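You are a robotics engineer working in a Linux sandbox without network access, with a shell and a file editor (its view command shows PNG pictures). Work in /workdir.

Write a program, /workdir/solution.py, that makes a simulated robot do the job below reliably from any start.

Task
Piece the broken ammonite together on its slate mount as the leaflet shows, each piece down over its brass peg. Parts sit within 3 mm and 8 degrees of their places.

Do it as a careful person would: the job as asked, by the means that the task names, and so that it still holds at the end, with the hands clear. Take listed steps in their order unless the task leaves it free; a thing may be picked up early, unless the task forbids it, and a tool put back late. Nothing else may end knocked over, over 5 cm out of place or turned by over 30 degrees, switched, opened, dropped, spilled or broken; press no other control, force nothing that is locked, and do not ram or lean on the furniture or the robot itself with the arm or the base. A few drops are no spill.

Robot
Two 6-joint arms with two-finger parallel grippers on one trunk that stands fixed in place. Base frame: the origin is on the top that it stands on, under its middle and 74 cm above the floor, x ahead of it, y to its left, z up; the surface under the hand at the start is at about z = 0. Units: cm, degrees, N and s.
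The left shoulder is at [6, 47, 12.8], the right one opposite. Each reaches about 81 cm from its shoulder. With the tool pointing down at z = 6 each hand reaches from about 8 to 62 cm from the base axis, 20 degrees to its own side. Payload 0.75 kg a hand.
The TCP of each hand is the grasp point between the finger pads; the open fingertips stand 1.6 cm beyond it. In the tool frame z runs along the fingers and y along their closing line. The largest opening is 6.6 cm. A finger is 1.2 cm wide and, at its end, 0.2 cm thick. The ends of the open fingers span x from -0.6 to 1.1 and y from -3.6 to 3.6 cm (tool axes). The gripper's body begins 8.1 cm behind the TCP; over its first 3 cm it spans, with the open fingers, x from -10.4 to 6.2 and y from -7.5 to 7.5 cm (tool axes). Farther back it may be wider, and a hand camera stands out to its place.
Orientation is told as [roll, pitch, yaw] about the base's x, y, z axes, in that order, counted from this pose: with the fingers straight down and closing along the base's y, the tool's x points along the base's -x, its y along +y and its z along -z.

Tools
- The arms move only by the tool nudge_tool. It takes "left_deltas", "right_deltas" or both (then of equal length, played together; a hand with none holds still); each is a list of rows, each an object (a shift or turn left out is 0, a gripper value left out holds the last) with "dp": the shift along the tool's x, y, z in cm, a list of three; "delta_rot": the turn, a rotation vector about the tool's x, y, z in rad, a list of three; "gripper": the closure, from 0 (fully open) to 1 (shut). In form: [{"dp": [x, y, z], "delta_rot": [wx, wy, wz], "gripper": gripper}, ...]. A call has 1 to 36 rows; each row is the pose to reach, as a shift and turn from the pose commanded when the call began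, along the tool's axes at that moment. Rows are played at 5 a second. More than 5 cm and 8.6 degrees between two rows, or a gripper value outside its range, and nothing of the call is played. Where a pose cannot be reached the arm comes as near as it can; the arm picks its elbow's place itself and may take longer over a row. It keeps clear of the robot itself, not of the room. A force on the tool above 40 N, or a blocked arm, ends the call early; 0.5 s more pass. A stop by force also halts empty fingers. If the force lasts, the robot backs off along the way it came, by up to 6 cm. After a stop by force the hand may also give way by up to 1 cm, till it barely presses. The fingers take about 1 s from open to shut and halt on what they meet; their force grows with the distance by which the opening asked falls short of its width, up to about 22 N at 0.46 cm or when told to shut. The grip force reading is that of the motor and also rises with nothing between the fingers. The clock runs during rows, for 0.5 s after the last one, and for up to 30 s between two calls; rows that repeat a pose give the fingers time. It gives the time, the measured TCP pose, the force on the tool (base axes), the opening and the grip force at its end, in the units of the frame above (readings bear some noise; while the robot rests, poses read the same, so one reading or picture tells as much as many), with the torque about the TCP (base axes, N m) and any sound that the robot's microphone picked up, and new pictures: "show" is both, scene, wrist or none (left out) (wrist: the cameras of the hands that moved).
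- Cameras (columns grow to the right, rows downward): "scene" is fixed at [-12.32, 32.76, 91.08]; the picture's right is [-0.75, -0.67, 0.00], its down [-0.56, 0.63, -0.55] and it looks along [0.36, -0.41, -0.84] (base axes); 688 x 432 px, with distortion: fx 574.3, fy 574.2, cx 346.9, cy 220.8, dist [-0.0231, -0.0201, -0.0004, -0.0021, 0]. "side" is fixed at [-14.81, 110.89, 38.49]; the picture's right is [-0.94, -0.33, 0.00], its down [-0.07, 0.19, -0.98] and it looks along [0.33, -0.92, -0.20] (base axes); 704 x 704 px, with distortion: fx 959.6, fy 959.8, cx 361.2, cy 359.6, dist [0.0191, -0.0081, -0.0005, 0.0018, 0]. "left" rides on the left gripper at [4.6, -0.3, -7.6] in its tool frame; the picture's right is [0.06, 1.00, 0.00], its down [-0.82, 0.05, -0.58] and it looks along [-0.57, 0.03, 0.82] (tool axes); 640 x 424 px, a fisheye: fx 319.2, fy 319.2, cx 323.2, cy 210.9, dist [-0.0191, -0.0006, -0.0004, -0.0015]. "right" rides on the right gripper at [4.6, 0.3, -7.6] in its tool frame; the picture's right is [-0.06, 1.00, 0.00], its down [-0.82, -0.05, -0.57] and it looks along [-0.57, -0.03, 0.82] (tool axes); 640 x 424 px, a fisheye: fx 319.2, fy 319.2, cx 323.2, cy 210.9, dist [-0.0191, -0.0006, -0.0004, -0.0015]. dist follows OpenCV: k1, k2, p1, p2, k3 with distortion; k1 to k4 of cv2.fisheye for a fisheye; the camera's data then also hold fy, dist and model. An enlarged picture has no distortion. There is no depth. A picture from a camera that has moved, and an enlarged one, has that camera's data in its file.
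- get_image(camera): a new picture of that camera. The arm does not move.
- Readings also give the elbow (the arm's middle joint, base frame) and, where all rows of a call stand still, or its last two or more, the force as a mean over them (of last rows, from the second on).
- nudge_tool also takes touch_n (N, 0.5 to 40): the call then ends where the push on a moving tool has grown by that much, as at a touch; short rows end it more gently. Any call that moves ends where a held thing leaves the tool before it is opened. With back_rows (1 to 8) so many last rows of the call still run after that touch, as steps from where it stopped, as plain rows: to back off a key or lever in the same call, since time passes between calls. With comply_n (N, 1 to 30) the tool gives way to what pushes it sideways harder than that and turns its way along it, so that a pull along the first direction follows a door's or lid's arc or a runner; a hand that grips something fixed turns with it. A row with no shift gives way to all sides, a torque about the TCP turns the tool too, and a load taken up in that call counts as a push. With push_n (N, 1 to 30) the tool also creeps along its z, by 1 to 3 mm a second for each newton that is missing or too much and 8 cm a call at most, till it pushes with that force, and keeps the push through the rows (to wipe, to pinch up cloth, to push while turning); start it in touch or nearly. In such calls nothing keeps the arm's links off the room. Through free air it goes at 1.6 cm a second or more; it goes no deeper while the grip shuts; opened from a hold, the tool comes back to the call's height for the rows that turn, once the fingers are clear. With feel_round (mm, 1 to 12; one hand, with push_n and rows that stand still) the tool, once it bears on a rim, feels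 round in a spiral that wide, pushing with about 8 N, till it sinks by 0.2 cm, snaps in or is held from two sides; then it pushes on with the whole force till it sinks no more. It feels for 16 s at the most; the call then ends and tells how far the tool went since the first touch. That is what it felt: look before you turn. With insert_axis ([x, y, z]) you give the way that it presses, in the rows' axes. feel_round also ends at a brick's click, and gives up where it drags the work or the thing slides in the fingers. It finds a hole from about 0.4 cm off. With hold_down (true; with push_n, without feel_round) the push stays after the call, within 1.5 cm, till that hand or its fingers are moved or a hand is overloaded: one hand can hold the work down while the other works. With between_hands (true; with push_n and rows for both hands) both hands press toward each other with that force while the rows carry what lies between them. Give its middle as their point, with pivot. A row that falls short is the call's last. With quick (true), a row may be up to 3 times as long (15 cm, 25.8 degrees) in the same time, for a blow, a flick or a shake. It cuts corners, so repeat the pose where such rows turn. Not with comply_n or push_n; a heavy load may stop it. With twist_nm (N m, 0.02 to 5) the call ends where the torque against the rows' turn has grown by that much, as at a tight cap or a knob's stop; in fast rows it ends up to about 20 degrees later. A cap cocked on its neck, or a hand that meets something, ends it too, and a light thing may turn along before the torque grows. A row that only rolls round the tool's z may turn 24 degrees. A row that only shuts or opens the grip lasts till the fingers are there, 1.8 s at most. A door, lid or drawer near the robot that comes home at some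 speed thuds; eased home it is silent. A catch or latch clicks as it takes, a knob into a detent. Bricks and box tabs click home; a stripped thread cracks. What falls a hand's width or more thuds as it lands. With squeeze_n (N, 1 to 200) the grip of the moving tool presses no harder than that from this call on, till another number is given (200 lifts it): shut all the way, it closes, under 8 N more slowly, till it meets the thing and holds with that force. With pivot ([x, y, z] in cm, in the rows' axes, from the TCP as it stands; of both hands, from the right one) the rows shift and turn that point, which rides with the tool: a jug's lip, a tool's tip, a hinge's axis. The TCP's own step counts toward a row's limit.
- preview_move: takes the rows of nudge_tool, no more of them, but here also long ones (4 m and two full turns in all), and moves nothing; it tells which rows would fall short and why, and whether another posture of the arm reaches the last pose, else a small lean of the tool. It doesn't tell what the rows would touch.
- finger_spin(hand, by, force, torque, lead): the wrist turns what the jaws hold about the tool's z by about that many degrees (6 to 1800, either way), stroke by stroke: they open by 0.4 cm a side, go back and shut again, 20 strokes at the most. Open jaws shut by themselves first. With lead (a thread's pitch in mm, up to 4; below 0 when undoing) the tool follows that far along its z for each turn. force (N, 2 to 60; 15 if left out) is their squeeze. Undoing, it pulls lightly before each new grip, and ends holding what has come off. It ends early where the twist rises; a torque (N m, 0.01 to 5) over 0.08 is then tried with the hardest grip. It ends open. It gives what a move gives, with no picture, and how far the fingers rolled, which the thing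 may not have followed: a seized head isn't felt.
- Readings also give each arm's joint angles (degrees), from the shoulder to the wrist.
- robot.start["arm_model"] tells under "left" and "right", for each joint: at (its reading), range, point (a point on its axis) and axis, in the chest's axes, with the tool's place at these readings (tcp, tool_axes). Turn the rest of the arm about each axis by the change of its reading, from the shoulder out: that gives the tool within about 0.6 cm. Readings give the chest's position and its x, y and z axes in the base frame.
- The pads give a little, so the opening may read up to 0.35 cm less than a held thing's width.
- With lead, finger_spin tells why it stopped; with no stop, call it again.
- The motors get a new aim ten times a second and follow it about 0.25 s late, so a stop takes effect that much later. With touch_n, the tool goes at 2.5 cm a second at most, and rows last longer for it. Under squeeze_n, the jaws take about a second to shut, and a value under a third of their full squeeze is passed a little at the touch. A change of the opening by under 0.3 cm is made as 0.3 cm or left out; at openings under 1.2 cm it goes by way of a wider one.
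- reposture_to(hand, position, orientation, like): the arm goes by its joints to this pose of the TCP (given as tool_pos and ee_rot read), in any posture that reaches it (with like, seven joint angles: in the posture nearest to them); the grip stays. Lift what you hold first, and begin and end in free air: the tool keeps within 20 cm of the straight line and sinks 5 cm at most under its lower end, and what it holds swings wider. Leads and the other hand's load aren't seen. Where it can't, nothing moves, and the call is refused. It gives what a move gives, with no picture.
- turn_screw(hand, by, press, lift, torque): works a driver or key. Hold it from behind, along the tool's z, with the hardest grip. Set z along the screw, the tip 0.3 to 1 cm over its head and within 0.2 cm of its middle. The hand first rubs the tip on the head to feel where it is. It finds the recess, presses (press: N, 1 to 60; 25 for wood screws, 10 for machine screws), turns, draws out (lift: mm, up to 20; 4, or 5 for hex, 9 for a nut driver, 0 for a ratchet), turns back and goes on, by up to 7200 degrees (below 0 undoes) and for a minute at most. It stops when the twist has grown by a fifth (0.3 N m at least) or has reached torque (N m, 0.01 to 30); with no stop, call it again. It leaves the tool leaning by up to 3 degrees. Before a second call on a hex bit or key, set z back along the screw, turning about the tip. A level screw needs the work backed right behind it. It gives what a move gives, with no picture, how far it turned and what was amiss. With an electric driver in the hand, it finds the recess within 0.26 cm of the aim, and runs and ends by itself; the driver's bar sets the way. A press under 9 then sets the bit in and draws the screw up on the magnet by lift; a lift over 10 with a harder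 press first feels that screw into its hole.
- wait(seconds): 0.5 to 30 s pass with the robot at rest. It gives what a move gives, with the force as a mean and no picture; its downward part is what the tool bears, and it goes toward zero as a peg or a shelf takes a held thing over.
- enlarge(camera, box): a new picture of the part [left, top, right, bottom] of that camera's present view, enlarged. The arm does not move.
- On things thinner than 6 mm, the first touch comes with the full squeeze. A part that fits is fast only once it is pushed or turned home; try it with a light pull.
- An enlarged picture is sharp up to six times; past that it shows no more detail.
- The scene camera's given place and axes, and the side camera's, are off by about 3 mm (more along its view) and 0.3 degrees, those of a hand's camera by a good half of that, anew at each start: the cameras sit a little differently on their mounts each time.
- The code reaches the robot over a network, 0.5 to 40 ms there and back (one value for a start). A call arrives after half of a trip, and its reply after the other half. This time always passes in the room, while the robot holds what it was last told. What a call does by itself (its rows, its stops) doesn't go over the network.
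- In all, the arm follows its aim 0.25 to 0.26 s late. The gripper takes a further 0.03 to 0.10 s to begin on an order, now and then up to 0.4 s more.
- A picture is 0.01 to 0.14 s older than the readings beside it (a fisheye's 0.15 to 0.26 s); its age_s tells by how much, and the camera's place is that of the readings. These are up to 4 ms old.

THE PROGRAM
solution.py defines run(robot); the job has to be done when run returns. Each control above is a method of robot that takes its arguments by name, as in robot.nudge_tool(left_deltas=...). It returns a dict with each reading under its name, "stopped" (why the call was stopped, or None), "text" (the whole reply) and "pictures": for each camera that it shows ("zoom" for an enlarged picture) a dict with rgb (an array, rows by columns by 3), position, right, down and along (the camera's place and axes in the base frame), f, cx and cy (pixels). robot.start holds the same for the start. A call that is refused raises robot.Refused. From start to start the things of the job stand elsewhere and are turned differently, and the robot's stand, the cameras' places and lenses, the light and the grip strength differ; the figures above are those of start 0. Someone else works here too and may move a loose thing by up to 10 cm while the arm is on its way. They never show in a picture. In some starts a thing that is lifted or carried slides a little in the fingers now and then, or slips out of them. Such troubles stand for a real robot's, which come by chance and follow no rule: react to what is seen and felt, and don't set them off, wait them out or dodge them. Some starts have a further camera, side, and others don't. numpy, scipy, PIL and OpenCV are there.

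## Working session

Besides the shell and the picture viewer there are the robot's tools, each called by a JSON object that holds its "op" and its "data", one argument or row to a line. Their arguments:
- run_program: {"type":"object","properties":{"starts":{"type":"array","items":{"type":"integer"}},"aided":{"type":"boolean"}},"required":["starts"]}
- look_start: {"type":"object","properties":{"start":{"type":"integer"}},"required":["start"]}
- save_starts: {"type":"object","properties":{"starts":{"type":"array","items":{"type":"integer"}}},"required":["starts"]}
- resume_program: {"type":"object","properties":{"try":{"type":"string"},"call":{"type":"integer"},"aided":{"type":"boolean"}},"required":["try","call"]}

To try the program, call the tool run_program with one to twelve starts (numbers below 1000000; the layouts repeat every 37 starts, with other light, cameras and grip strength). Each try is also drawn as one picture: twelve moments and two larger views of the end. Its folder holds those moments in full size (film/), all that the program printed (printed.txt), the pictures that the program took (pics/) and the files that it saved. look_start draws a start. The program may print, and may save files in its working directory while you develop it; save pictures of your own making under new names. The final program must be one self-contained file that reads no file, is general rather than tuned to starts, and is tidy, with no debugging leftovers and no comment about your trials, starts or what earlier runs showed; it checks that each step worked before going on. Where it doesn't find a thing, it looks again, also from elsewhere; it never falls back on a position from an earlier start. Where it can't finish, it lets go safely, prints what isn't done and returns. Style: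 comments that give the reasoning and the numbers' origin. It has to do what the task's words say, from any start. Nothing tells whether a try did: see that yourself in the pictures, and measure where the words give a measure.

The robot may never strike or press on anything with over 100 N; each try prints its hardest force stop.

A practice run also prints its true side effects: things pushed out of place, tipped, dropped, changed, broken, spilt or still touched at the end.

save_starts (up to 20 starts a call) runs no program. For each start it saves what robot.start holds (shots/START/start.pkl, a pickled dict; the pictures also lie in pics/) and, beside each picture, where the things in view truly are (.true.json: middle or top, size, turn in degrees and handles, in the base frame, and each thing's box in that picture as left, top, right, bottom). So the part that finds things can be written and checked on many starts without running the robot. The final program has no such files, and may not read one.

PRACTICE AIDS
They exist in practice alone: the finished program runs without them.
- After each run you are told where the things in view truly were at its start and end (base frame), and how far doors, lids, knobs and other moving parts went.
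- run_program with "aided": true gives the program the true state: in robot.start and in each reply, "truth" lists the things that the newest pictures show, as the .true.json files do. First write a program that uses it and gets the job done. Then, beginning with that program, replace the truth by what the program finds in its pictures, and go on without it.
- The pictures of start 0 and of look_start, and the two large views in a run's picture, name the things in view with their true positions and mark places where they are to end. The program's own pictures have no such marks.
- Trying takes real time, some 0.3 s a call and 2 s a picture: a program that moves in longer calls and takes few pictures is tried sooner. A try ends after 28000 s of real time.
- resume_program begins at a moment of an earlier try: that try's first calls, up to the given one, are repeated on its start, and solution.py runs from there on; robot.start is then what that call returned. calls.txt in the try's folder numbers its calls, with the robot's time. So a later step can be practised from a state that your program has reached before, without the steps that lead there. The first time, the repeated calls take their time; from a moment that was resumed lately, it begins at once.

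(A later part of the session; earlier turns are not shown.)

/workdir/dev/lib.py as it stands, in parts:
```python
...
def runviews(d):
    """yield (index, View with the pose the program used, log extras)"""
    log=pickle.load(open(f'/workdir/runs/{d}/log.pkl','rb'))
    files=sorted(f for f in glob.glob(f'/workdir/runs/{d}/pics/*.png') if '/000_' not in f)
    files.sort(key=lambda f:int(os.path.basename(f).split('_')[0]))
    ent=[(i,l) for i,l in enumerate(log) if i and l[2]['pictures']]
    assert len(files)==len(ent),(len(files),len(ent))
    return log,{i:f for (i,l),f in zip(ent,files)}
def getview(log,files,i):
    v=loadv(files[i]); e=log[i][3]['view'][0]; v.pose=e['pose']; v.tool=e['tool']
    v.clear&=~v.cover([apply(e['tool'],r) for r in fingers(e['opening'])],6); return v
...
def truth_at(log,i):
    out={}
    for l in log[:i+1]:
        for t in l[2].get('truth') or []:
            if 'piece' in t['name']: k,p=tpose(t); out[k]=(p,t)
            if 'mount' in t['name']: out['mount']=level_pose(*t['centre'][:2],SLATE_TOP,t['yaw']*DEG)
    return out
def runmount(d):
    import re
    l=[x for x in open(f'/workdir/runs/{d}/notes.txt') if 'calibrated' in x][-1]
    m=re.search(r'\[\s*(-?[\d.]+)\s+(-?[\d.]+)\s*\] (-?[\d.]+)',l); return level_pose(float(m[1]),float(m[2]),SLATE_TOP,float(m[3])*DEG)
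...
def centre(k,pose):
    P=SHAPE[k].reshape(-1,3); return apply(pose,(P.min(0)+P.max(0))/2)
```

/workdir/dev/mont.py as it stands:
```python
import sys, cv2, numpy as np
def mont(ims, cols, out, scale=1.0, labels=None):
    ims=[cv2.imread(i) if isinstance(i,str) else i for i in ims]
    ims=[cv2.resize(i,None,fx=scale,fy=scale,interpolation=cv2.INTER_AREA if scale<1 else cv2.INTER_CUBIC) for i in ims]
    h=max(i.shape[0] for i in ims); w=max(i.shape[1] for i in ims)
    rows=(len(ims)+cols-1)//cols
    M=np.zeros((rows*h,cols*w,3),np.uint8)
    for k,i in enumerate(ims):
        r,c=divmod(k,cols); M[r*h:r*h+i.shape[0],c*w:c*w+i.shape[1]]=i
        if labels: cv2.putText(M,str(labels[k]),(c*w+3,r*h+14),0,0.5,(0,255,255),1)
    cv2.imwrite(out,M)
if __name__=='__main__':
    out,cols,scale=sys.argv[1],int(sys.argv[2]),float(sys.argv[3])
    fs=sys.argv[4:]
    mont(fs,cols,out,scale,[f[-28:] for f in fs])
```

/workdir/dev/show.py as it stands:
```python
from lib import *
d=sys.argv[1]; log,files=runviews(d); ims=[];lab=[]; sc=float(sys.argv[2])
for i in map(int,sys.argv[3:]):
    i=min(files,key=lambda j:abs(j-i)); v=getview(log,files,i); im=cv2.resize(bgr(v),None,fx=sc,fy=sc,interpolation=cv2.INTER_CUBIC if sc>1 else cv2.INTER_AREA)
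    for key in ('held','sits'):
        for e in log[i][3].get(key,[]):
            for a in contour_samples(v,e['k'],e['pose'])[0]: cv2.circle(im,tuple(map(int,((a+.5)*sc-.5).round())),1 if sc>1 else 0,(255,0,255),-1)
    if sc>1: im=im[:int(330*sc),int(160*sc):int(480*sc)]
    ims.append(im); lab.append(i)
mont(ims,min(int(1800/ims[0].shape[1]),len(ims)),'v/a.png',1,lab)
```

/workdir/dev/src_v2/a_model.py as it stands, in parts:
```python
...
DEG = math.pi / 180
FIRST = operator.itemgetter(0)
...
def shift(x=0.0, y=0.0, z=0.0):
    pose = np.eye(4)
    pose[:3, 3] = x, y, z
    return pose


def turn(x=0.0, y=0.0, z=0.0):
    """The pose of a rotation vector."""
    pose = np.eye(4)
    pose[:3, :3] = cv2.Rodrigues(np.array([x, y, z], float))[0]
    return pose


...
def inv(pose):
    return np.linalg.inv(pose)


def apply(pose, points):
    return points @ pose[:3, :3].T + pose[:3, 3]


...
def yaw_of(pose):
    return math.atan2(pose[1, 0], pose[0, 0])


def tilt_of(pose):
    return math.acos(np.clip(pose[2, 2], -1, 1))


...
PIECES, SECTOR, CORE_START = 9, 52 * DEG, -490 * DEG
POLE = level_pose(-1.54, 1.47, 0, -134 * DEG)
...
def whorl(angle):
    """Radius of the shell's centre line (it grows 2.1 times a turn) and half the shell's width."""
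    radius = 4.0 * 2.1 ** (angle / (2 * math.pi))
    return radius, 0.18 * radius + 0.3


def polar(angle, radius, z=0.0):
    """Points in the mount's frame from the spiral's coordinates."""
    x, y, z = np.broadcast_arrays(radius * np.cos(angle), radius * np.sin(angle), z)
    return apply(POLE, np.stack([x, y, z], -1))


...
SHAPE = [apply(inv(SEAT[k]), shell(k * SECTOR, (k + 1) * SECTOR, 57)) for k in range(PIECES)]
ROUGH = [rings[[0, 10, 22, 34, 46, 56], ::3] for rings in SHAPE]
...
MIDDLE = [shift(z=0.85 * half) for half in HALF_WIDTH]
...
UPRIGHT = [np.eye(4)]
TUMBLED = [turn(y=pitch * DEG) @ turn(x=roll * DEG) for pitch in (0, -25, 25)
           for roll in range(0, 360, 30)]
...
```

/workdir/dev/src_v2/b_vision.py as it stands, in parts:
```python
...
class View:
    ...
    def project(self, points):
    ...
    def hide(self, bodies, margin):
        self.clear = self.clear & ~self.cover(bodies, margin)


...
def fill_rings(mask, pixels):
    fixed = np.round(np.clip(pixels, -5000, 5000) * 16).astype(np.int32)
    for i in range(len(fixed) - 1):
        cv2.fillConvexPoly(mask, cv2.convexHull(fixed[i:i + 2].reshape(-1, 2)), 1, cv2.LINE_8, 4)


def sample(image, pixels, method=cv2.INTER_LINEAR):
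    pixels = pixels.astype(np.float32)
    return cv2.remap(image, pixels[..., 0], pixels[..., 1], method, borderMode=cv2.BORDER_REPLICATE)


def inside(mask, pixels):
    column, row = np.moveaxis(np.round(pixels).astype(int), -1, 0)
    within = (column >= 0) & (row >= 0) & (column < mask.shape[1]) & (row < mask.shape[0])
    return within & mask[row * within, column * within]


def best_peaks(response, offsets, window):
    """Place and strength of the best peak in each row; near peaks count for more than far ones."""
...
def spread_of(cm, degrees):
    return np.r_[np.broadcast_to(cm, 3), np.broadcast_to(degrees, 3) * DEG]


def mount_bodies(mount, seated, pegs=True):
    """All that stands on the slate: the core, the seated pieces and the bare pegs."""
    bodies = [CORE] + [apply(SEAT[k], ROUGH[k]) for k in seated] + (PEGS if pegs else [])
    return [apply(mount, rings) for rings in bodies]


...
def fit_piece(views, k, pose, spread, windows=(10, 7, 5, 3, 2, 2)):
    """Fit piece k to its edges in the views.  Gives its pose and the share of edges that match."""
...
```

View /workdir/dev/v/b.png

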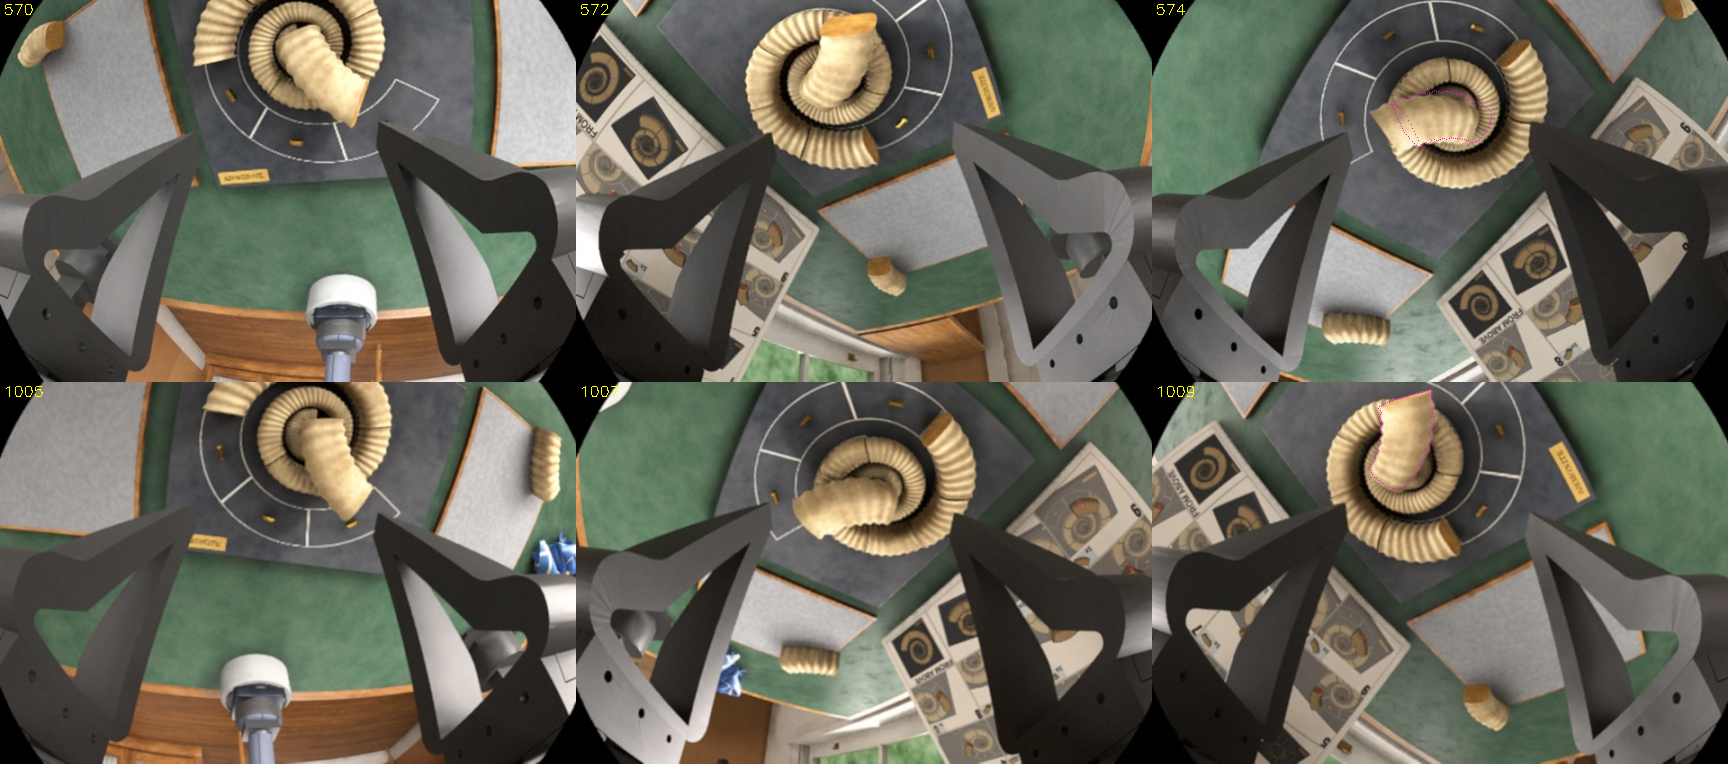

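View /workdir/dev/v/a.png

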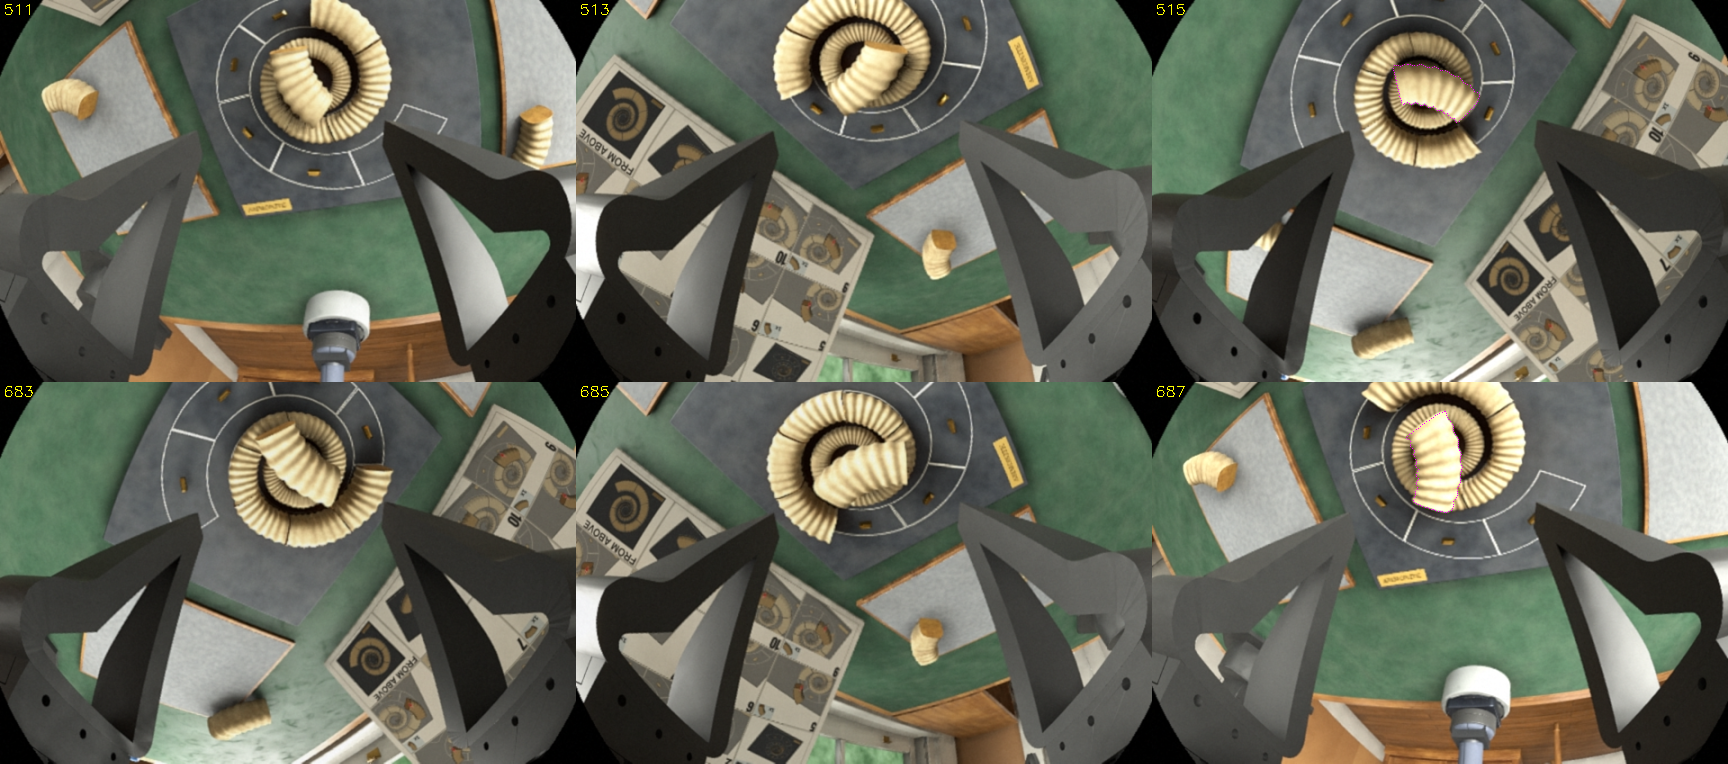

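```bash
cd /workdir/dev; cat > t25.py <<'E'
from lib import *
import copy
def depth_in_ammonite(points, seated):
    angle = np.arange(CORE_START, PIECES * SECTOR, 0.04)
    radius, half = whorl(angle)
    there = (angle < 0) | np.isin(angle // SECTOR, list(seated))
    distance, nearest = cKDTree(polar(angle, radius, 0.85 * half)).query(points)
    return np.where(there[nearest], half[nearest], 0) - distance

def spot_on_ammonite(views, k, mount, seated, attitudes):
    cell, half = 0.4, 15
    low, high = np.array([-11, -11, 1.2]) - half * cell, np.array([11, 11, 6.5]) + half * cell
    grid = np.stack(np.meshgrid(*map(np.arange, low, high, [cell] * 3), indexing="ij"), -1) + POLE[:3, 3]
    votes = -8.0 * len(views) * ((depth_in_ammonite(grid, seated) > 0.1) | (grid[..., 2] < -0.2))
    for view in views:
        pixels = view.project(apply(mount, grid))
        warm = sample(view.warm, pixels.reshape(len(grid), -1, 2)).reshape(votes.shape)
        votes += np.minimum(warm, 2 * warm) * inside(view.clear, pixels)
    votes = votes.astype(np.float32)
    shifted = np.lib.stride_tricks.sliding_window_view(votes, np.array(votes.shape) - 2 * half)
    places = grid[half:-half, half:-half, half:-half].reshape(-1, 3)
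    found = []
    for attitude, yaw in itertools.product(attitudes, range(0, 360, 12)):
        pose = turn(z=yaw * DEG) @ attitude @ inv(MIDDLE[k])
        cells = np.round(0.9 * apply(pose, SHAPE[k][::4, 1::4]).reshape(-1, 3) / cell).astype(int) + half
        score = sum(shifted[tuple(c)] for c in cells)
        found.append((score.max() / len(cells), mount @ shift(*places[score.argmax()]) @ pose))
    return sorted(found, key=FIRST, reverse=True)

CASES=[('011_start116',i,6) for i in (574,635,695,873,1001,1009,1027)]+[('011_start118',515,4),('011_start118',591,4),('011_start118',687,5)]
if __name__=='__main__':
  for d,i,k in CASES:
    log,files=runviews(d); M=runmount(d); V=[getview(log,files,j) for j in sorted(j for j in files if j<=i)[-3:]]; T=truth_at(log,i)[k][1]
    H=[copy.copy(v) for v in V]
    for v in H: v.hide(mount_bodies(M,range(k),pegs=False),2)
    t=time.time(); G=spot_on_ammonite(H,k,M,range(k),TUMBLED)
    print(d,i,k,T['centre'],T['yaw'],T['tilt'],round(time.time()-t,1))
    for s,p in G[:6]:
        q,sh=fit_piece(H,k,p,spread_of(1,15)); r,sh2=fit_piece(V,k,q,spread_of(1,15),(3,3,2,2))
        print('   %.2f'%s,centre(k,p)-T['centre'],round((yaw_of(p)/DEG-T['yaw'])%360-180),round(tilt_of(p)/DEG),'| %.2f'%sh,centre(k,q)-T['centre'],round((yaw_of(q)/DEG-T['yaw'])%360-180),round(tilt_of(q)/DEG),'| %.2f'%sh2,centre(k,r)-T['centre'],round(tilt_of(r)/DEG))
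E
python t25.py
```

```text
011_start116 574 6 [31.9, -1.1, 5.1] 42.0 15 2.6
   0.90 [2.19 1.33 0.52] -18 90 | 0.44 [ 2.18  1.79 -0.06] -32 84 | 0.36 [ 2.19  1.75 -0.04] 83
   0.85 [ 1.35  0.83 -0.42] 0 63 | 0.00 [ 1.35  0.83 -0.42] 0 63 | 0.31 [ 1.34  0.76 -0.43] 67
   0.82 [1.88 1.27 0.92] -6 90 | 0.00 [2.08 1.46 0.4 ] -2 99 | 0.35 [2.11 1.39 0.4 ] 96
   0.81 [ 1.25  0.83 -0.42] -12 63 | 0.00 [ 1.25  0.83 -0.42] -12 63 | 0.44 [ 1.18  0.7  -0.27] 63
   0.80 [ 1.46  1.3  -0.02] -36 63 | 0.00 [ 1.58  1.29 -0.34] -36 63 | 0.30 [ 1.5   1.2  -0.07] 62
   0.79 [ 1.55  1.26 -0.02] -24 63 | 0.00 [ 1.79  1.27 -0.63] -26 68 | 0.29 [ 1.91  1.25 -0.68] 70
011_start116 635 6 [31.9, -1.1, 5.1] 42.0 15 2.4
   0.80 [1.24 1.01 0.92] -150 90 | 0.59 [ 1.36  1.13 -0.18] -146 95 | 0.33 [ 1.41  1.14 -0.13] 95
   0.79 [1.55 1.36 0.92] 174 90 | 0.00 [1.53 1.42 0.66] 180 90 | 0.30 [1.5  1.34 0.74] 92
   0.78 [ 1.39  1.43 -0.8 ] 84 38 | 0.33 [ 0.96  1.71 -1.86] 97 34 | 0.30 [ 0.95  1.73 -1.92] 31
   0.76 [1.45 1.   0.92] -174 90 | 0.38 [0.94 1.65 0.95] 180 84 | 0.29 [1.01 1.67 0.96] 84
   0.75 [-0.81 -0.08  1.33] 30 90 | 0.34 [-0.76  0.73  3.12] 11 100 | 0.36 [-0.74  0.74  3.16] 99
   0.75 [1.54 0.98 0.92] -138 90 | 0.33 [ 2.03  1.1  -0.7 ] -125 90 | 0.30 [ 2.06  1.02 -0.73] 89
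011_start116 695 6 [31.9, -1.1, 5.1] 42.0 15 2.4
   0.82 [1.24 1.01 0.92] -150 90 | 0.51 [1.29 0.94 0.35] -144 98 | 0.37 [1.33 1.01 0.23] 98
   0.78 [1.54 0.98 0.92] -138 90 | 0.35 [1.71 1.33 0.05] -130 99 | 0.33 [ 1.78  1.28 -0.01] 98
   0.77 [ 1.39  1.43 -0.8 ] 84 38 | 0.00 [ 1.61  1.83 -1.54] 76 49 | 0.29 [ 1.63  1.96 -1.56] 53
   0.76 [1.55 1.36 0.92] 174 90 | 0.42 [1.06 1.44 1.28] -167 99 | 0.32 [1.08 1.44 1.25] 99
   0.75 [1.45 1.   0.92] -174 90 | 0.47 [1.62 0.77 0.35] -136 106 | 0.35 [1.65 0.75 0.09] 105
   0.75 [ 0.51  0.41 -0.01] -24 155 | 0.36 [ 0.3  -0.45 -0.82] -46 140 | 0.36 [ 0.3  -0.4  -0.68] 141
011_start116 873 6 [31.9, -1.1, 5.1] 42.0 15 2.6
   0.79 [1.24 1.01 0.92] -150 90 | 0.19 [1.5  1.49 1.03] -125 101 | 0.36 [1.51 1.53 1.22] 103
   0.78 [ 1.39  1.43 -0.8 ] 84 38 | 0.00 [ 1.68  1.85 -1.41] 77 44 | 0.32 [ 1.7   1.84 -1.33] 55
   0.78 [1.45 1.   0.92] -174 90 | 0.41 [1.03 1.3  0.59] -161 95 | 0.29 [1.03 1.27 0.43] 93
   0.77 [1.54 0.98 0.92] -138 90 | 0.19 [ 1.93  1.35 -0.24] -132 93 | 0.33 [ 1.89  1.29 -0.23] 92
   0.76 [ 0.58  0.49 -0.01] -36 155 | 0.39 [ 0.11  0.19 -0.52] -36 140 | 0.37 [ 0.13  0.19 -0.53] 139
   0.75 [1.55 1.36 0.92] 174 90 | 0.44 [1.18 1.31 0.67] -169 97 | 0.31 [1.17 1.31 0.94] 99
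011_start116 1001 6 [31.9, -1.1, 5.1] 42.0 15 2.6
   0.80 [1.45 1.   0.92] -174 90 | 0.55 [0.92 1.28 0.27] -170 89 | 0.35 [ 0.96  1.19 -0.02] 86
   0.78 [1.24 1.01 0.92] -150 90 | 0.50 [ 1.01  1.11 -0.01] -162 90 | 0.33 [ 1.03  1.03 -0.23] 89
   0.78 [ 1.39  1.43 -0.8 ] 84 38 | 0.00 [ 1.65  1.86 -1.39] 78 44 | 0.34 [ 1.65  1.8  -1.37] 51
   0.76 [1.55 1.36 0.92] 174 90 | 0.47 [1.08 1.33 0.81] -176 90 | 0.33 [1.06 1.28 0.87] 90
   0.74 [ 0.58  0.49 -0.01] -36 155 | 0.44 [ 0.34 -0.29 -0.63] -43 144 | 0.38 [ 0.33 -0.35 -0.73] 143
   0.74 [1.54 0.98 0.92] -138 90 | 0.26 [ 1.84  0.9  -0.38] -136 96 | 0.26 [ 1.88  0.9  -0.47] 99
011_start116 1009 6 [31.9, -1.1, 5.1] 42.0 15 2.6
   0.82 [1.24 1.01 0.92] -150 90 | 0.33 [ 1.7   1.17 -0.11] -139 96 | 0.32 [ 1.79  1.18 -0.18] 99
   0.79 [1.45 1.   0.92] -174 90 | 0.53 [0.89 1.28 0.18] 172 83 | 0.26 [0.91 1.27 0.08] 83
   0.78 [ 1.39  1.43 -0.8 ] 84 38 | 0.00 [ 1.7   1.77 -1.35] 77 45 | 0.30 [ 1.67  1.73 -1.33] 47
   0.78 [1.55 1.36 0.92] 174 90 | 0.50 [1.46 0.76 0.48] -160 107 | 0.31 [1.46 0.73 0.37] 107
   0.76 [ 0.58  0.09 -0.2 ] -24 142 | 0.39 [ 0.28 -0.22 -0.81] -40 138 | 0.39 [ 0.25 -0.13 -0.61] 137
   0.76 [1.71 1.62 0.92] 150 90 | 0.00 [1.7  1.5  0.01] 152 93 | 0.29 [ 1.73  1.47 -0.09] 95
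011_start116 1027 6 [31.9, -1.1, 5.1] 42.0 15 2.7
   0.85 [1.53 0.58 0.92] -138 90 | 0.31 [2.13 0.96 0.35] -132 90 | 0.31 [2.11 0.87 0.03] 88
   0.84 [2.03 0.89 0.92] 162 90 | 0.44 [1.68 0.53 0.31] -179 98 | 0.31 [1.7  0.59 0.43] 96
   0.81 [1.64 0.61 0.92] -150 90 | 0.50 [1.76 0.79 0.28] -134 96 | 0.34 [1.79 0.92 0.37] 95
   0.80 [1.55 1.36 0.92] 174 90 | 0.00 [1.55 1.36 0.92] 174 90 | 0.38 [1.58 1.41 0.91] 89
   0.79 [1.34 1.01 0.92] -162 90 | 0.34 [1.6  0.81 0.23] -156 89 | 0.31 [1.6  0.88 0.12] 88
   0.79 [1.45 1.   0.92] -174 90 | 0.40 [0.79 0.83 0.51] -173 91 | 0.35 [0.82 0.82 0.57] 92
011_start118 515 4 [34.3, -4.0, 4.5] 18.0 4 2.7
   0.86 [0.05 0.09 0.72] 18 90 | 0.69 [ 0.06  0.39 -0.32] 15 95 | 0.40 [ 0.08  0.3  -0.07] 94
   0.85 [-0.69  0.07 -0.19] 0 63 | 0.53 [-0.27  0.28 -0.41] 7 70 | 0.49 [-0.19  0.29 -0.48] 73
   0.84 [0.13 0.07 0.72] 30 90 | 0.53 [ 0.03  0.4  -0.2 ] 18 90 | 0.43 [-0.02  0.33  0.21] 90
   0.83 [-0.59  0.05  0.72] 42 90 | 0.52 [-0.39  0.3  -0.15] 26 91 | 0.42 [-0.28  0.36 -0.2 ] 91
   0.82 [-0.12 -0.13  0.72] -18 90 | 0.61 [-0.13  0.28  0.22] 23 101 | 0.46 [-0.22  0.28 -0.06] 100
   0.80 [0.32 0.2  0.72] -6 90 | 0.56 [-0.06  0.21  0.42] 17 97 | 0.37 [-0.03  0.19  0.17] 95
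011_start118 591 4 [34.3, -4.6, 4.5] 21.0 5 2.6
   1.17 [ 0.38  0.34 -0.08] 3 90 | 0.59 [ 1.1   0.63 -0.6 ] 4 91 | 0.43 [ 1.1   0.6  -0.69] 93
   1.15 [ 0.32  0.4  -0.48] -9 90 | 0.51 [ 1.07  0.62 -0.96] 2 92 | 0.38 [ 1.19  0.7  -0.95] 90
   1.14 [ 0.45  0.3  -0.08] 15 90 | 0.53 [ 0.39  0.5  -0.19] 17 89 | 0.36 [ 0.44  0.54 -0.57] 90
   1.09 [0.53 0.27 0.32] 27 90 | 0.42 [ 0.35  0.51 -0.2 ] 17 87 | 0.34 [ 0.26  0.52 -0.46] 90
   1.08 [-0.12  0.07  0.32] -21 90 | 0.00 [-0.12  0.07  0.32] -21 90 | 0.40 [-0.15  0.1  -0.03] 91
   1.08 [0.22 0.25 0.72] 39 90 | 0.62 [0.48 0.3  0.78] 20 87 | 0.37 [0.51 0.32 0.68] 88
011_start118 687 5 [33.2, -3.6, 4.9] 175.0 4 2.6
   1.04 [ 1.05 -0.69 -0.08] -151 90 | 0.41 [ 1.42 -0.61  0.54] -151 92 | 0.38 [ 1.5  -0.53  0.34] 92
   1.00 [ 1.62 -0.78  0.72] -127 90 | 0.47 [ 1.48 -0.48  0.2 ] -88 101 | 0.38 [ 1.36 -0.5   0.26] 102
   0.97 [ 1.31 -0.79  0.32] -115 90 | 0.57 [ 1.28 -0.25  0.38] -130 79 | 0.42 [ 1.18 -0.31  0.41] 82
   0.95 [ 1.53 -1.14  1.12] -139 90 | 0.51 [ 1.87 -1.15  0.62] -130 90 | 0.41 [ 1.9  -1.17  0.54] 91
   0.95 [ 1.8  -0.79  0.32] -103 90 | 0.52 [ 2.   -0.78  0.34] -114 84 | 0.40 [ 2.   -0.75  0.26] 84
   0.88 [ 1.39 -0.62  0.32] -163 90 | 0.62 [ 1.44 -0.47 -0.24] -154 99 | 0.42 [ 1.46 -0.51 -0.14] 100
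```

```bash
cd /workdir/dev; cat > t26.py <<'E'
from lib import *
from t25 import CASES
import copy, lib
CELL,HALF=0.2,42
def laid_out(view, centre, extent, plane):
    steps = np.arange(-extent - HALF * CELL, extent + HALF * CELL, CELL)
    grid = np.stack(np.meshgrid(steps + centre[0], steps + centre[1]), -1)
    pixels = view.project(np.dstack([grid, np.full(grid.shape[:2], plane)]))
    return grid, sample(view.warm, pixels) * inside(view.clear, pixels)
def thrown(view, points, plane):
    eye=view.pose[:3,3]; rays=points-eye
    return eye[:2] + rays[..., :2] * (plane - eye[2]) / rays[..., 2:]
def shadow(view,k,pose,plane):
    body = np.zeros((2 * HALF + 1,)*2, np.uint8)
    fill_rings(body, (thrown(view,apply(pose, ROUGH[k]),plane) - (pose@MIDDLE[k])[:2,3]) / CELL + HALF)
    return body
def spot_on_ammonite(views, k, centre):
    centre=np.r_[centre[:2],5.0]
    for extent,attitudes in ((11,UPRIGHT),(4,TUMBLED)):
        maps=[laid_out(v,centre,extent,centre[2])[1] for v in views]
        steps=np.arange(1-extent,extent-1,extent/20)
        places=centre+np.stack(np.meshgrid(steps,steps,np.arange(-1.5,1.6,.3)),-1).reshape(len(steps),-1,3)
        cells=[(thrown(v,places,centre[2])-centre[:2]+extent)/CELL for v in views]
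        found=[]
        for attitude, yaw in itertools.product(attitudes, range(0, 360, 12)):
            pose=turn(z=yaw * DEG) @ attitude @ inv(MIDDLE[k])
            score=sum(sample(cv2.matchTemplate(m,shadow(v,k,shift(*centre)@pose,centre[2]).astype(np.float32),cv2.TM_CCORR),c) for v,m,c in zip(views,maps,cells))
            found.append((score.max()*CELL**2,shift(*places.reshape(-1,3)[score.argmax()])@pose))
        found.sort(key=FIRST,reverse=True); centre=(found[0][1]@MIDDLE[k])[:3,3]
    return found
def edge_misses(view, edge, normals, outer, window):
    offsets = np.arange(-window - 3, window + 3.01, 0.5)
    across = edge[:, None] + offsets[:, None] * normals[:, None]
    clear=inside(view.clear,across)
    if window > 3:
        cooling = -gaussian_filter1d(sample(view.warm, across), 2, 1, order=1)
        misses, strength = best_peaks(cooling, offsets, window); ok= outer & (strength > 0.1)
    else:
        slope = gaussian_filter1d(sample(view.rgb, across, cv2.INTER_CUBIC), 1.5, 1, order=1)
        contrast = np.sqrt((slope ** 2).mean(2) + 2 * (slope[..., 0] - slope[..., 2]) ** 2)
        misses, strength = best_peaks(contrast, offsets, window); ok=strength>2
    return misses, ok&inside(view.clear,edge+misses[:,None]*normals)
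if len(sys.argv)>1: lib.edge_misses=edge_misses
if __name__=='__main__':
  for d,i,k in CASES:
    log,files=runviews(d); M=runmount(d); V=[getview(log,files,j) for j in sorted(j for j in files if j<=i)[-3:]]; T=truth_at(log,i)[k][1]
    H=[copy.copy(v) for v in V]
    for v in H: v.hide(mount_bodies(M,range(k)),2)
    t=time.time(); G=spot_on_ammonite(H,k,(M@POLE)[:3,3])
    print(d,i,k,T['centre'],T['yaw'],T['tilt'],round(time.time()-t,1)); out=[]
    for n,(s,p) in enumerate(G[:30]):
        q,sh=fit_piece(H,k,p,spread_of(1,15),(5,5,3,3,2)); r,sh2=fit_piece(V,k,q,spread_of(1,15),(3,3,3,3,2,2))
        out.append((sh2,n,' '.join(map(str,(n,'   %.2f'%s,centre(k,p)-T['centre'],round((yaw_of(p)/DEG-T['yaw'])%360-180),round(tilt_of(p)/DEG),'| %.2f'%sh,centre(k,q)-T['centre'],round((yaw_of(q)/DEG-T['yaw'])%360-180),round(tilt_of(q)/DEG),'| %.2f'%sh2,centre(k,r)-T['centre'],round(tilt_of(r)/DEG))))))
    print(out[0][2]); [print(o[2]) for o in sorted(out)[:-4:-1]]; print(round(time.time()-t,1))
E
python t26.py 1
```

```text
011_start116 574 6 [31.9, -1.1, 5.1] 42.0 15 2.6
0    17.66 [ 0.22  0.06 -1.52] 6 38 | 0.56 [ 0.01 -0.34 -0.76] 3 47 | 0.42 [-0.   -0.29 -0.69] 50
5    17.15 [ 0.38 -0.21  0.29] -6 30 | 0.78 [ 0.08 -0.05 -0.13] 1 15 | 0.81 [ 0.2  -0.11  0.05] 14
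6    16.89 [ 0.47 -0.14  0.12] -6 0 | 0.68 [ 0.24 -0.19  0.36] -2 13 | 0.78 [ 0.2  -0.11  0.05] 14
2    17.46 [ 0.24  0.37 -1.31] 6 25 | 0.71 [ 0.16 -0.02 -0.77] 0 25 | 0.54 [ 0.24 -0.01 -0.37] 22
4.9
011_start116 635 6 [31.9, -1.1, 5.1] 42.0 15 2.6
0    24.96 [0.16 0.28 0.42] 6 0 | 0.71 [ 0.22 -0.11 -0.01] 2 8 | 0.84 [ 0.31 -0.11  0.02] 15
12    23.42 [0.04 0.17 0.19] 6 25 | 0.94 [ 0.3  -0.17 -0.05] -1 17 | 0.85 [ 0.31 -0.11  0.02] 15
5    24.01 [0.41 0.45 0.49] 6 30 | 0.75 [ 0.29 -0.2  -0.25] 0 19 | 0.85 [ 0.31 -0.11  0.01] 14
19    22.97 [ 0.3  -0.17 -1.72] 6 63 | 0.87 [ 0.27 -0.28 -0.41] 0 22 | 0.84 [ 0.31 -0.11  0.01] 15
4.8
011_start116 695 6 [31.9, -1.1, 5.1] 42.0 15 2.6
0    23.15 [0.36 0.43 0.42] 6 0 | 0.64 [ 0.34 -0.18  0.3 ] -2 7 | 0.39 [ 0.36 -0.14  0.16] 3
27    21.13 [0.05 0.87 0.42] 18 0 | 0.69 [ 0.34 -0.03  0.31] 0 2 | 0.85 [ 0.32 -0.1  -0.  ] 14
7    21.83 [ 0.62  0.21 -0.62] 6 38 | 0.79 [ 0.28 -0.28 -0.43] 0 21 | 0.85 [ 0.32 -0.1   0.  ] 15
20    21.40 [ 0.56 -0.12  0.19] -6 25 | 0.95 [ 0.3  -0.23 -0.16] -2 18 | 0.84 [ 0.32 -0.1   0.  ] 15
4.7
011_start116 873 6 [31.9, -1.1, 5.1] 42.0 15 2.7
0    22.88 [0.36 0.43 0.42] 6 0 | 0.75 [ 0.31 -0.1   0.15] 0 3 | 0.84 [ 0.31 -0.11 -0.02] 14
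28    20.85 [0.05 0.87 0.42] 18 0 | 0.72 [ 0.27 -0.23 -0.07] -1 7 | 0.84 [ 0.32 -0.11 -0.02] 14
0    22.88 [0.36 0.43 0.42] 6 0 | 0.75 [ 0.31 -0.1   0.15] 0 3 | 0.84 [ 0.31 -0.11 -0.02] 14
24    20.97 [ 0.56 -0.12  0.19] -6 25 | 0.96 [ 0.3  -0.24 -0.15] -2 19 | 0.84 [ 0.32 -0.11 -0.02] 14
4.8
011_start116 1001 6 [31.9, -1.1, 5.1] 42.0 15 2.5
0    23.31 [0.36 0.43 0.42] 6 0 | 0.69 [ 0.29 -0.02  0.37] 0 5 | 0.85 [ 0.31 -0.11  0.01] 15
9    21.87 [ 0.24  0.32 -0.11] 6 25 | 0.93 [ 0.29 -0.2  -0.08] -2 18 | 0.85 [ 0.31 -0.11  0.01] 15
0    23.31 [0.36 0.43 0.42] 6 0 | 0.69 [ 0.29 -0.02  0.37] 0 5 | 0.85 [ 0.31 -0.11  0.01] 15
23    21.34 [ 0.56 -0.12  0.19] -6 25 | 0.97 [ 0.29 -0.23 -0.15] -2 19 | 0.85 [ 0.31 -0.11  0.01] 15
4.6
011_start116 1009 6 [31.9, -1.1, 5.1] 42.0 15 2.6
0    25.16 [0.36 0.08 0.12] 6 0 | 0.91 [ 0.31 -0.31 -0.28] -1 17 | 0.80 [ 0.34 -0.15 -0.05] 14
1    24.91 [ 0.42 -0.14 -1.22] 6 38 | 0.93 [ 0.31 -0.34 -0.29] -2 20 | 0.82 [ 0.34 -0.15 -0.05] 14
13    23.34 [ 0.47 -0.34  0.12] -6 0 | 0.81 [ 0.32 -0.38 -0.25] -3 18 | 0.81 [ 0.34 -0.15 -0.05] 14
4    24.27 [ 0.61  0.25 -0.11] 6 30 | 0.95 [ 0.31 -0.3  -0.29] -1 18 | 0.81 [ 0.34 -0.16 -0.06] 14
5.0
011_start116 1027 6 [31.9, -1.1, 5.1] 42.0 15 2.9
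0    23.39 [ 0.22 -0.14 -0.62] 6 38 | 0.89 [ 0.28 -0.18 -0.08] -1 16 | 0.83 [ 0.33 -0.11  0.04] 15
14    21.55 [ 0.36 -0.47 -0.11] -6 25 | 0.90 [ 0.29 -0.2  -0.05] -1 18 | 0.84 [ 0.33 -0.11  0.04] 15
10    21.72 [ 0.32 -0.57 -0.62] -6 38 | 0.90 [ 0.29 -0.19 -0.08] -1 18 | 0.84 [ 0.33 -0.11  0.04] 15
19    21.24 [ 0.3  -0.37 -2.02] 6 63 | 0.91 [ 0.28 -0.22 -0.24] 0 20 | 0.84 [ 0.33 -0.11  0.04] 15
5.2
011_start118 515 4 [34.3, -4.0, 4.5] 18.0 4 2.8
0    11.44 [ 0.6   0.3  -0.96] 162 117 | 0.48 [ 0.48  0.59 -0.77] 160 113 | 0.49 [ 0.38  0.57 -0.65] 120
22    10.86 [0.48 0.1  0.2 ] 6 30 | 0.80 [ 0.45  0.29 -0.1 ] 1 13 | 0.92 [0.41 0.31 0.07] 4
9    11.08 [ 0.46 -0.06  0.38] 6 0 | 0.95 [0.42 0.3  0.05] 1 5 | 0.91 [0.41 0.31 0.07] 4
18    10.96 [ 0.4  -0.13  0.81] 6 30 | 0.77 [0.46 0.38 0.1 ] 0 8 | 0.91 [0.41 0.3  0.06] 4
5.4
011_start118 591 4 [34.3, -4.6, 4.5] 21.0 5 2.8
0    13.54 [ 0.38  0.53 -0.91] 159 90 | 0.63 [ 0.42  0.85 -0.95] 157 96 | 0.51 [ 0.42  0.82 -0.96] 100
23    13.19 [ 0.66  0.19 -0.52] 3 0 | 0.93 [0.4  0.28 0.08] 1 6 | 0.89 [0.4  0.29 0.03] 6
14    13.28 [ 0.8  -0.03 -0.61] 3 25 | 0.68 [ 0.58  0.31 -0.32] 0 16 | 0.87 [0.4  0.29 0.03] 6
22    13.19 [ 0.6   0.12 -0.39] 3 30 | 0.75 [ 0.52  0.52 -0.02] -2 25 | 0.72 [0.42 0.35 0.13] 13
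5.1
011_start118 687 5 [33.2, -3.6, 4.9] 175.0 4 2.7
0    11.35 [ 0.96 -0.44  1.  ] -7 30 | 0.35 [ 0.78 -0.17  0.82] 2 41 | 0.45 [ 0.85 -0.18  0.89] 38
20    11.21 [ 0.75 -0.49  1.2 ] -7 0 | 0.93 [0.4  0.06 0.2 ] 1 6 | 0.85 [0.41 0.14 0.06] 5
27    11.18 [ 1.28 -0.64  0.6 ] 5 0 | 0.49 [ 1.28 -0.26  0.33] 6 13 | 0.58 [1.21 0.02 0.08] 3
22    11.19 [ 1.28 -0.59  0.15] 5 30 | 0.83 [ 1.19  0.05 -0.56] 7 41 | 0.50 [ 1.22  0.   -0.46] 49
5.0
```

```bash
cd /workdir/dev; grep -n "in hand" ../runs/011_start118/notes.txt | awk -F'[][]' '$2>570 && $2<680'; grep -n "in hand" ../runs/011_start116/notes.txt | awk -F'[][]' '$2>1030 && $2<1055'; python show.py 011_start118 1.8 576 650 652; cp v/a.png v/b.png;  python show.py 011_start116 1.8 1032 1037 1039
```

```text
219:[574] in hand 2.88 [-0.05 -0.03 -0.04 -0.   -0.07  0.49] 0.55 0.55
220:[576] in hand 2.88 [-0.   -0.01 -0.   -0.06 -0.09  0.18] 0.43 0.43
251:[650] in hand 2.90 [-0.01 -0.13 -0.03  0.23  0.4  -0.6 ] 0.56 0.82
252:[652] in hand 2.90 [-0.01  0.   -0.01  0.03  0.06  0.03] 0.78 0.78
253:[654] in hand 2.90 [-0.09  0.09 -0.09  3.19  2.87 -0.31] 0.83 0.98
255:[656] in hand 2.90 [0.   0.   0.   0.03 0.02 0.04] 0.98 0.98
259:[660] in hand 2.90 [-0.    0.01  0.02  0.    0.02 -0.04] 0.99 0.99
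264:[674] in hand 2.95 [-0.05 -0.12  0.01  0.15  0.04  1.9 ] 0.58 1.00
265:[676] in hand 2.95 [-0.   -0.01  0.01 -0.04 -0.11 -0.1 ] 0.98 0.98
421:[1037] in hand 3.23 [ 0.12 -0.12 -0.1   0.07 -0.64  3.71] 0.36 0.83
422:[1039] in hand 3.23 [ 0.07  0.17 -0.03  5.79 -0.8   0.5 ] 0.84 0.94
423:[1041] in hand 3.23 [-0.   -0.   -0.   -0.17 -0.2  -0.08] 1.00 1.00
425:[1043] in hand 3.23 [-0.   -0.01  0.01 -0.17  0.01  0.07] 0.98 0.98
431:[1049] in hand 3.23 [ 0.   -0.    0.02 -0.05 -0.21 -0.11] 0.99 0.99
```

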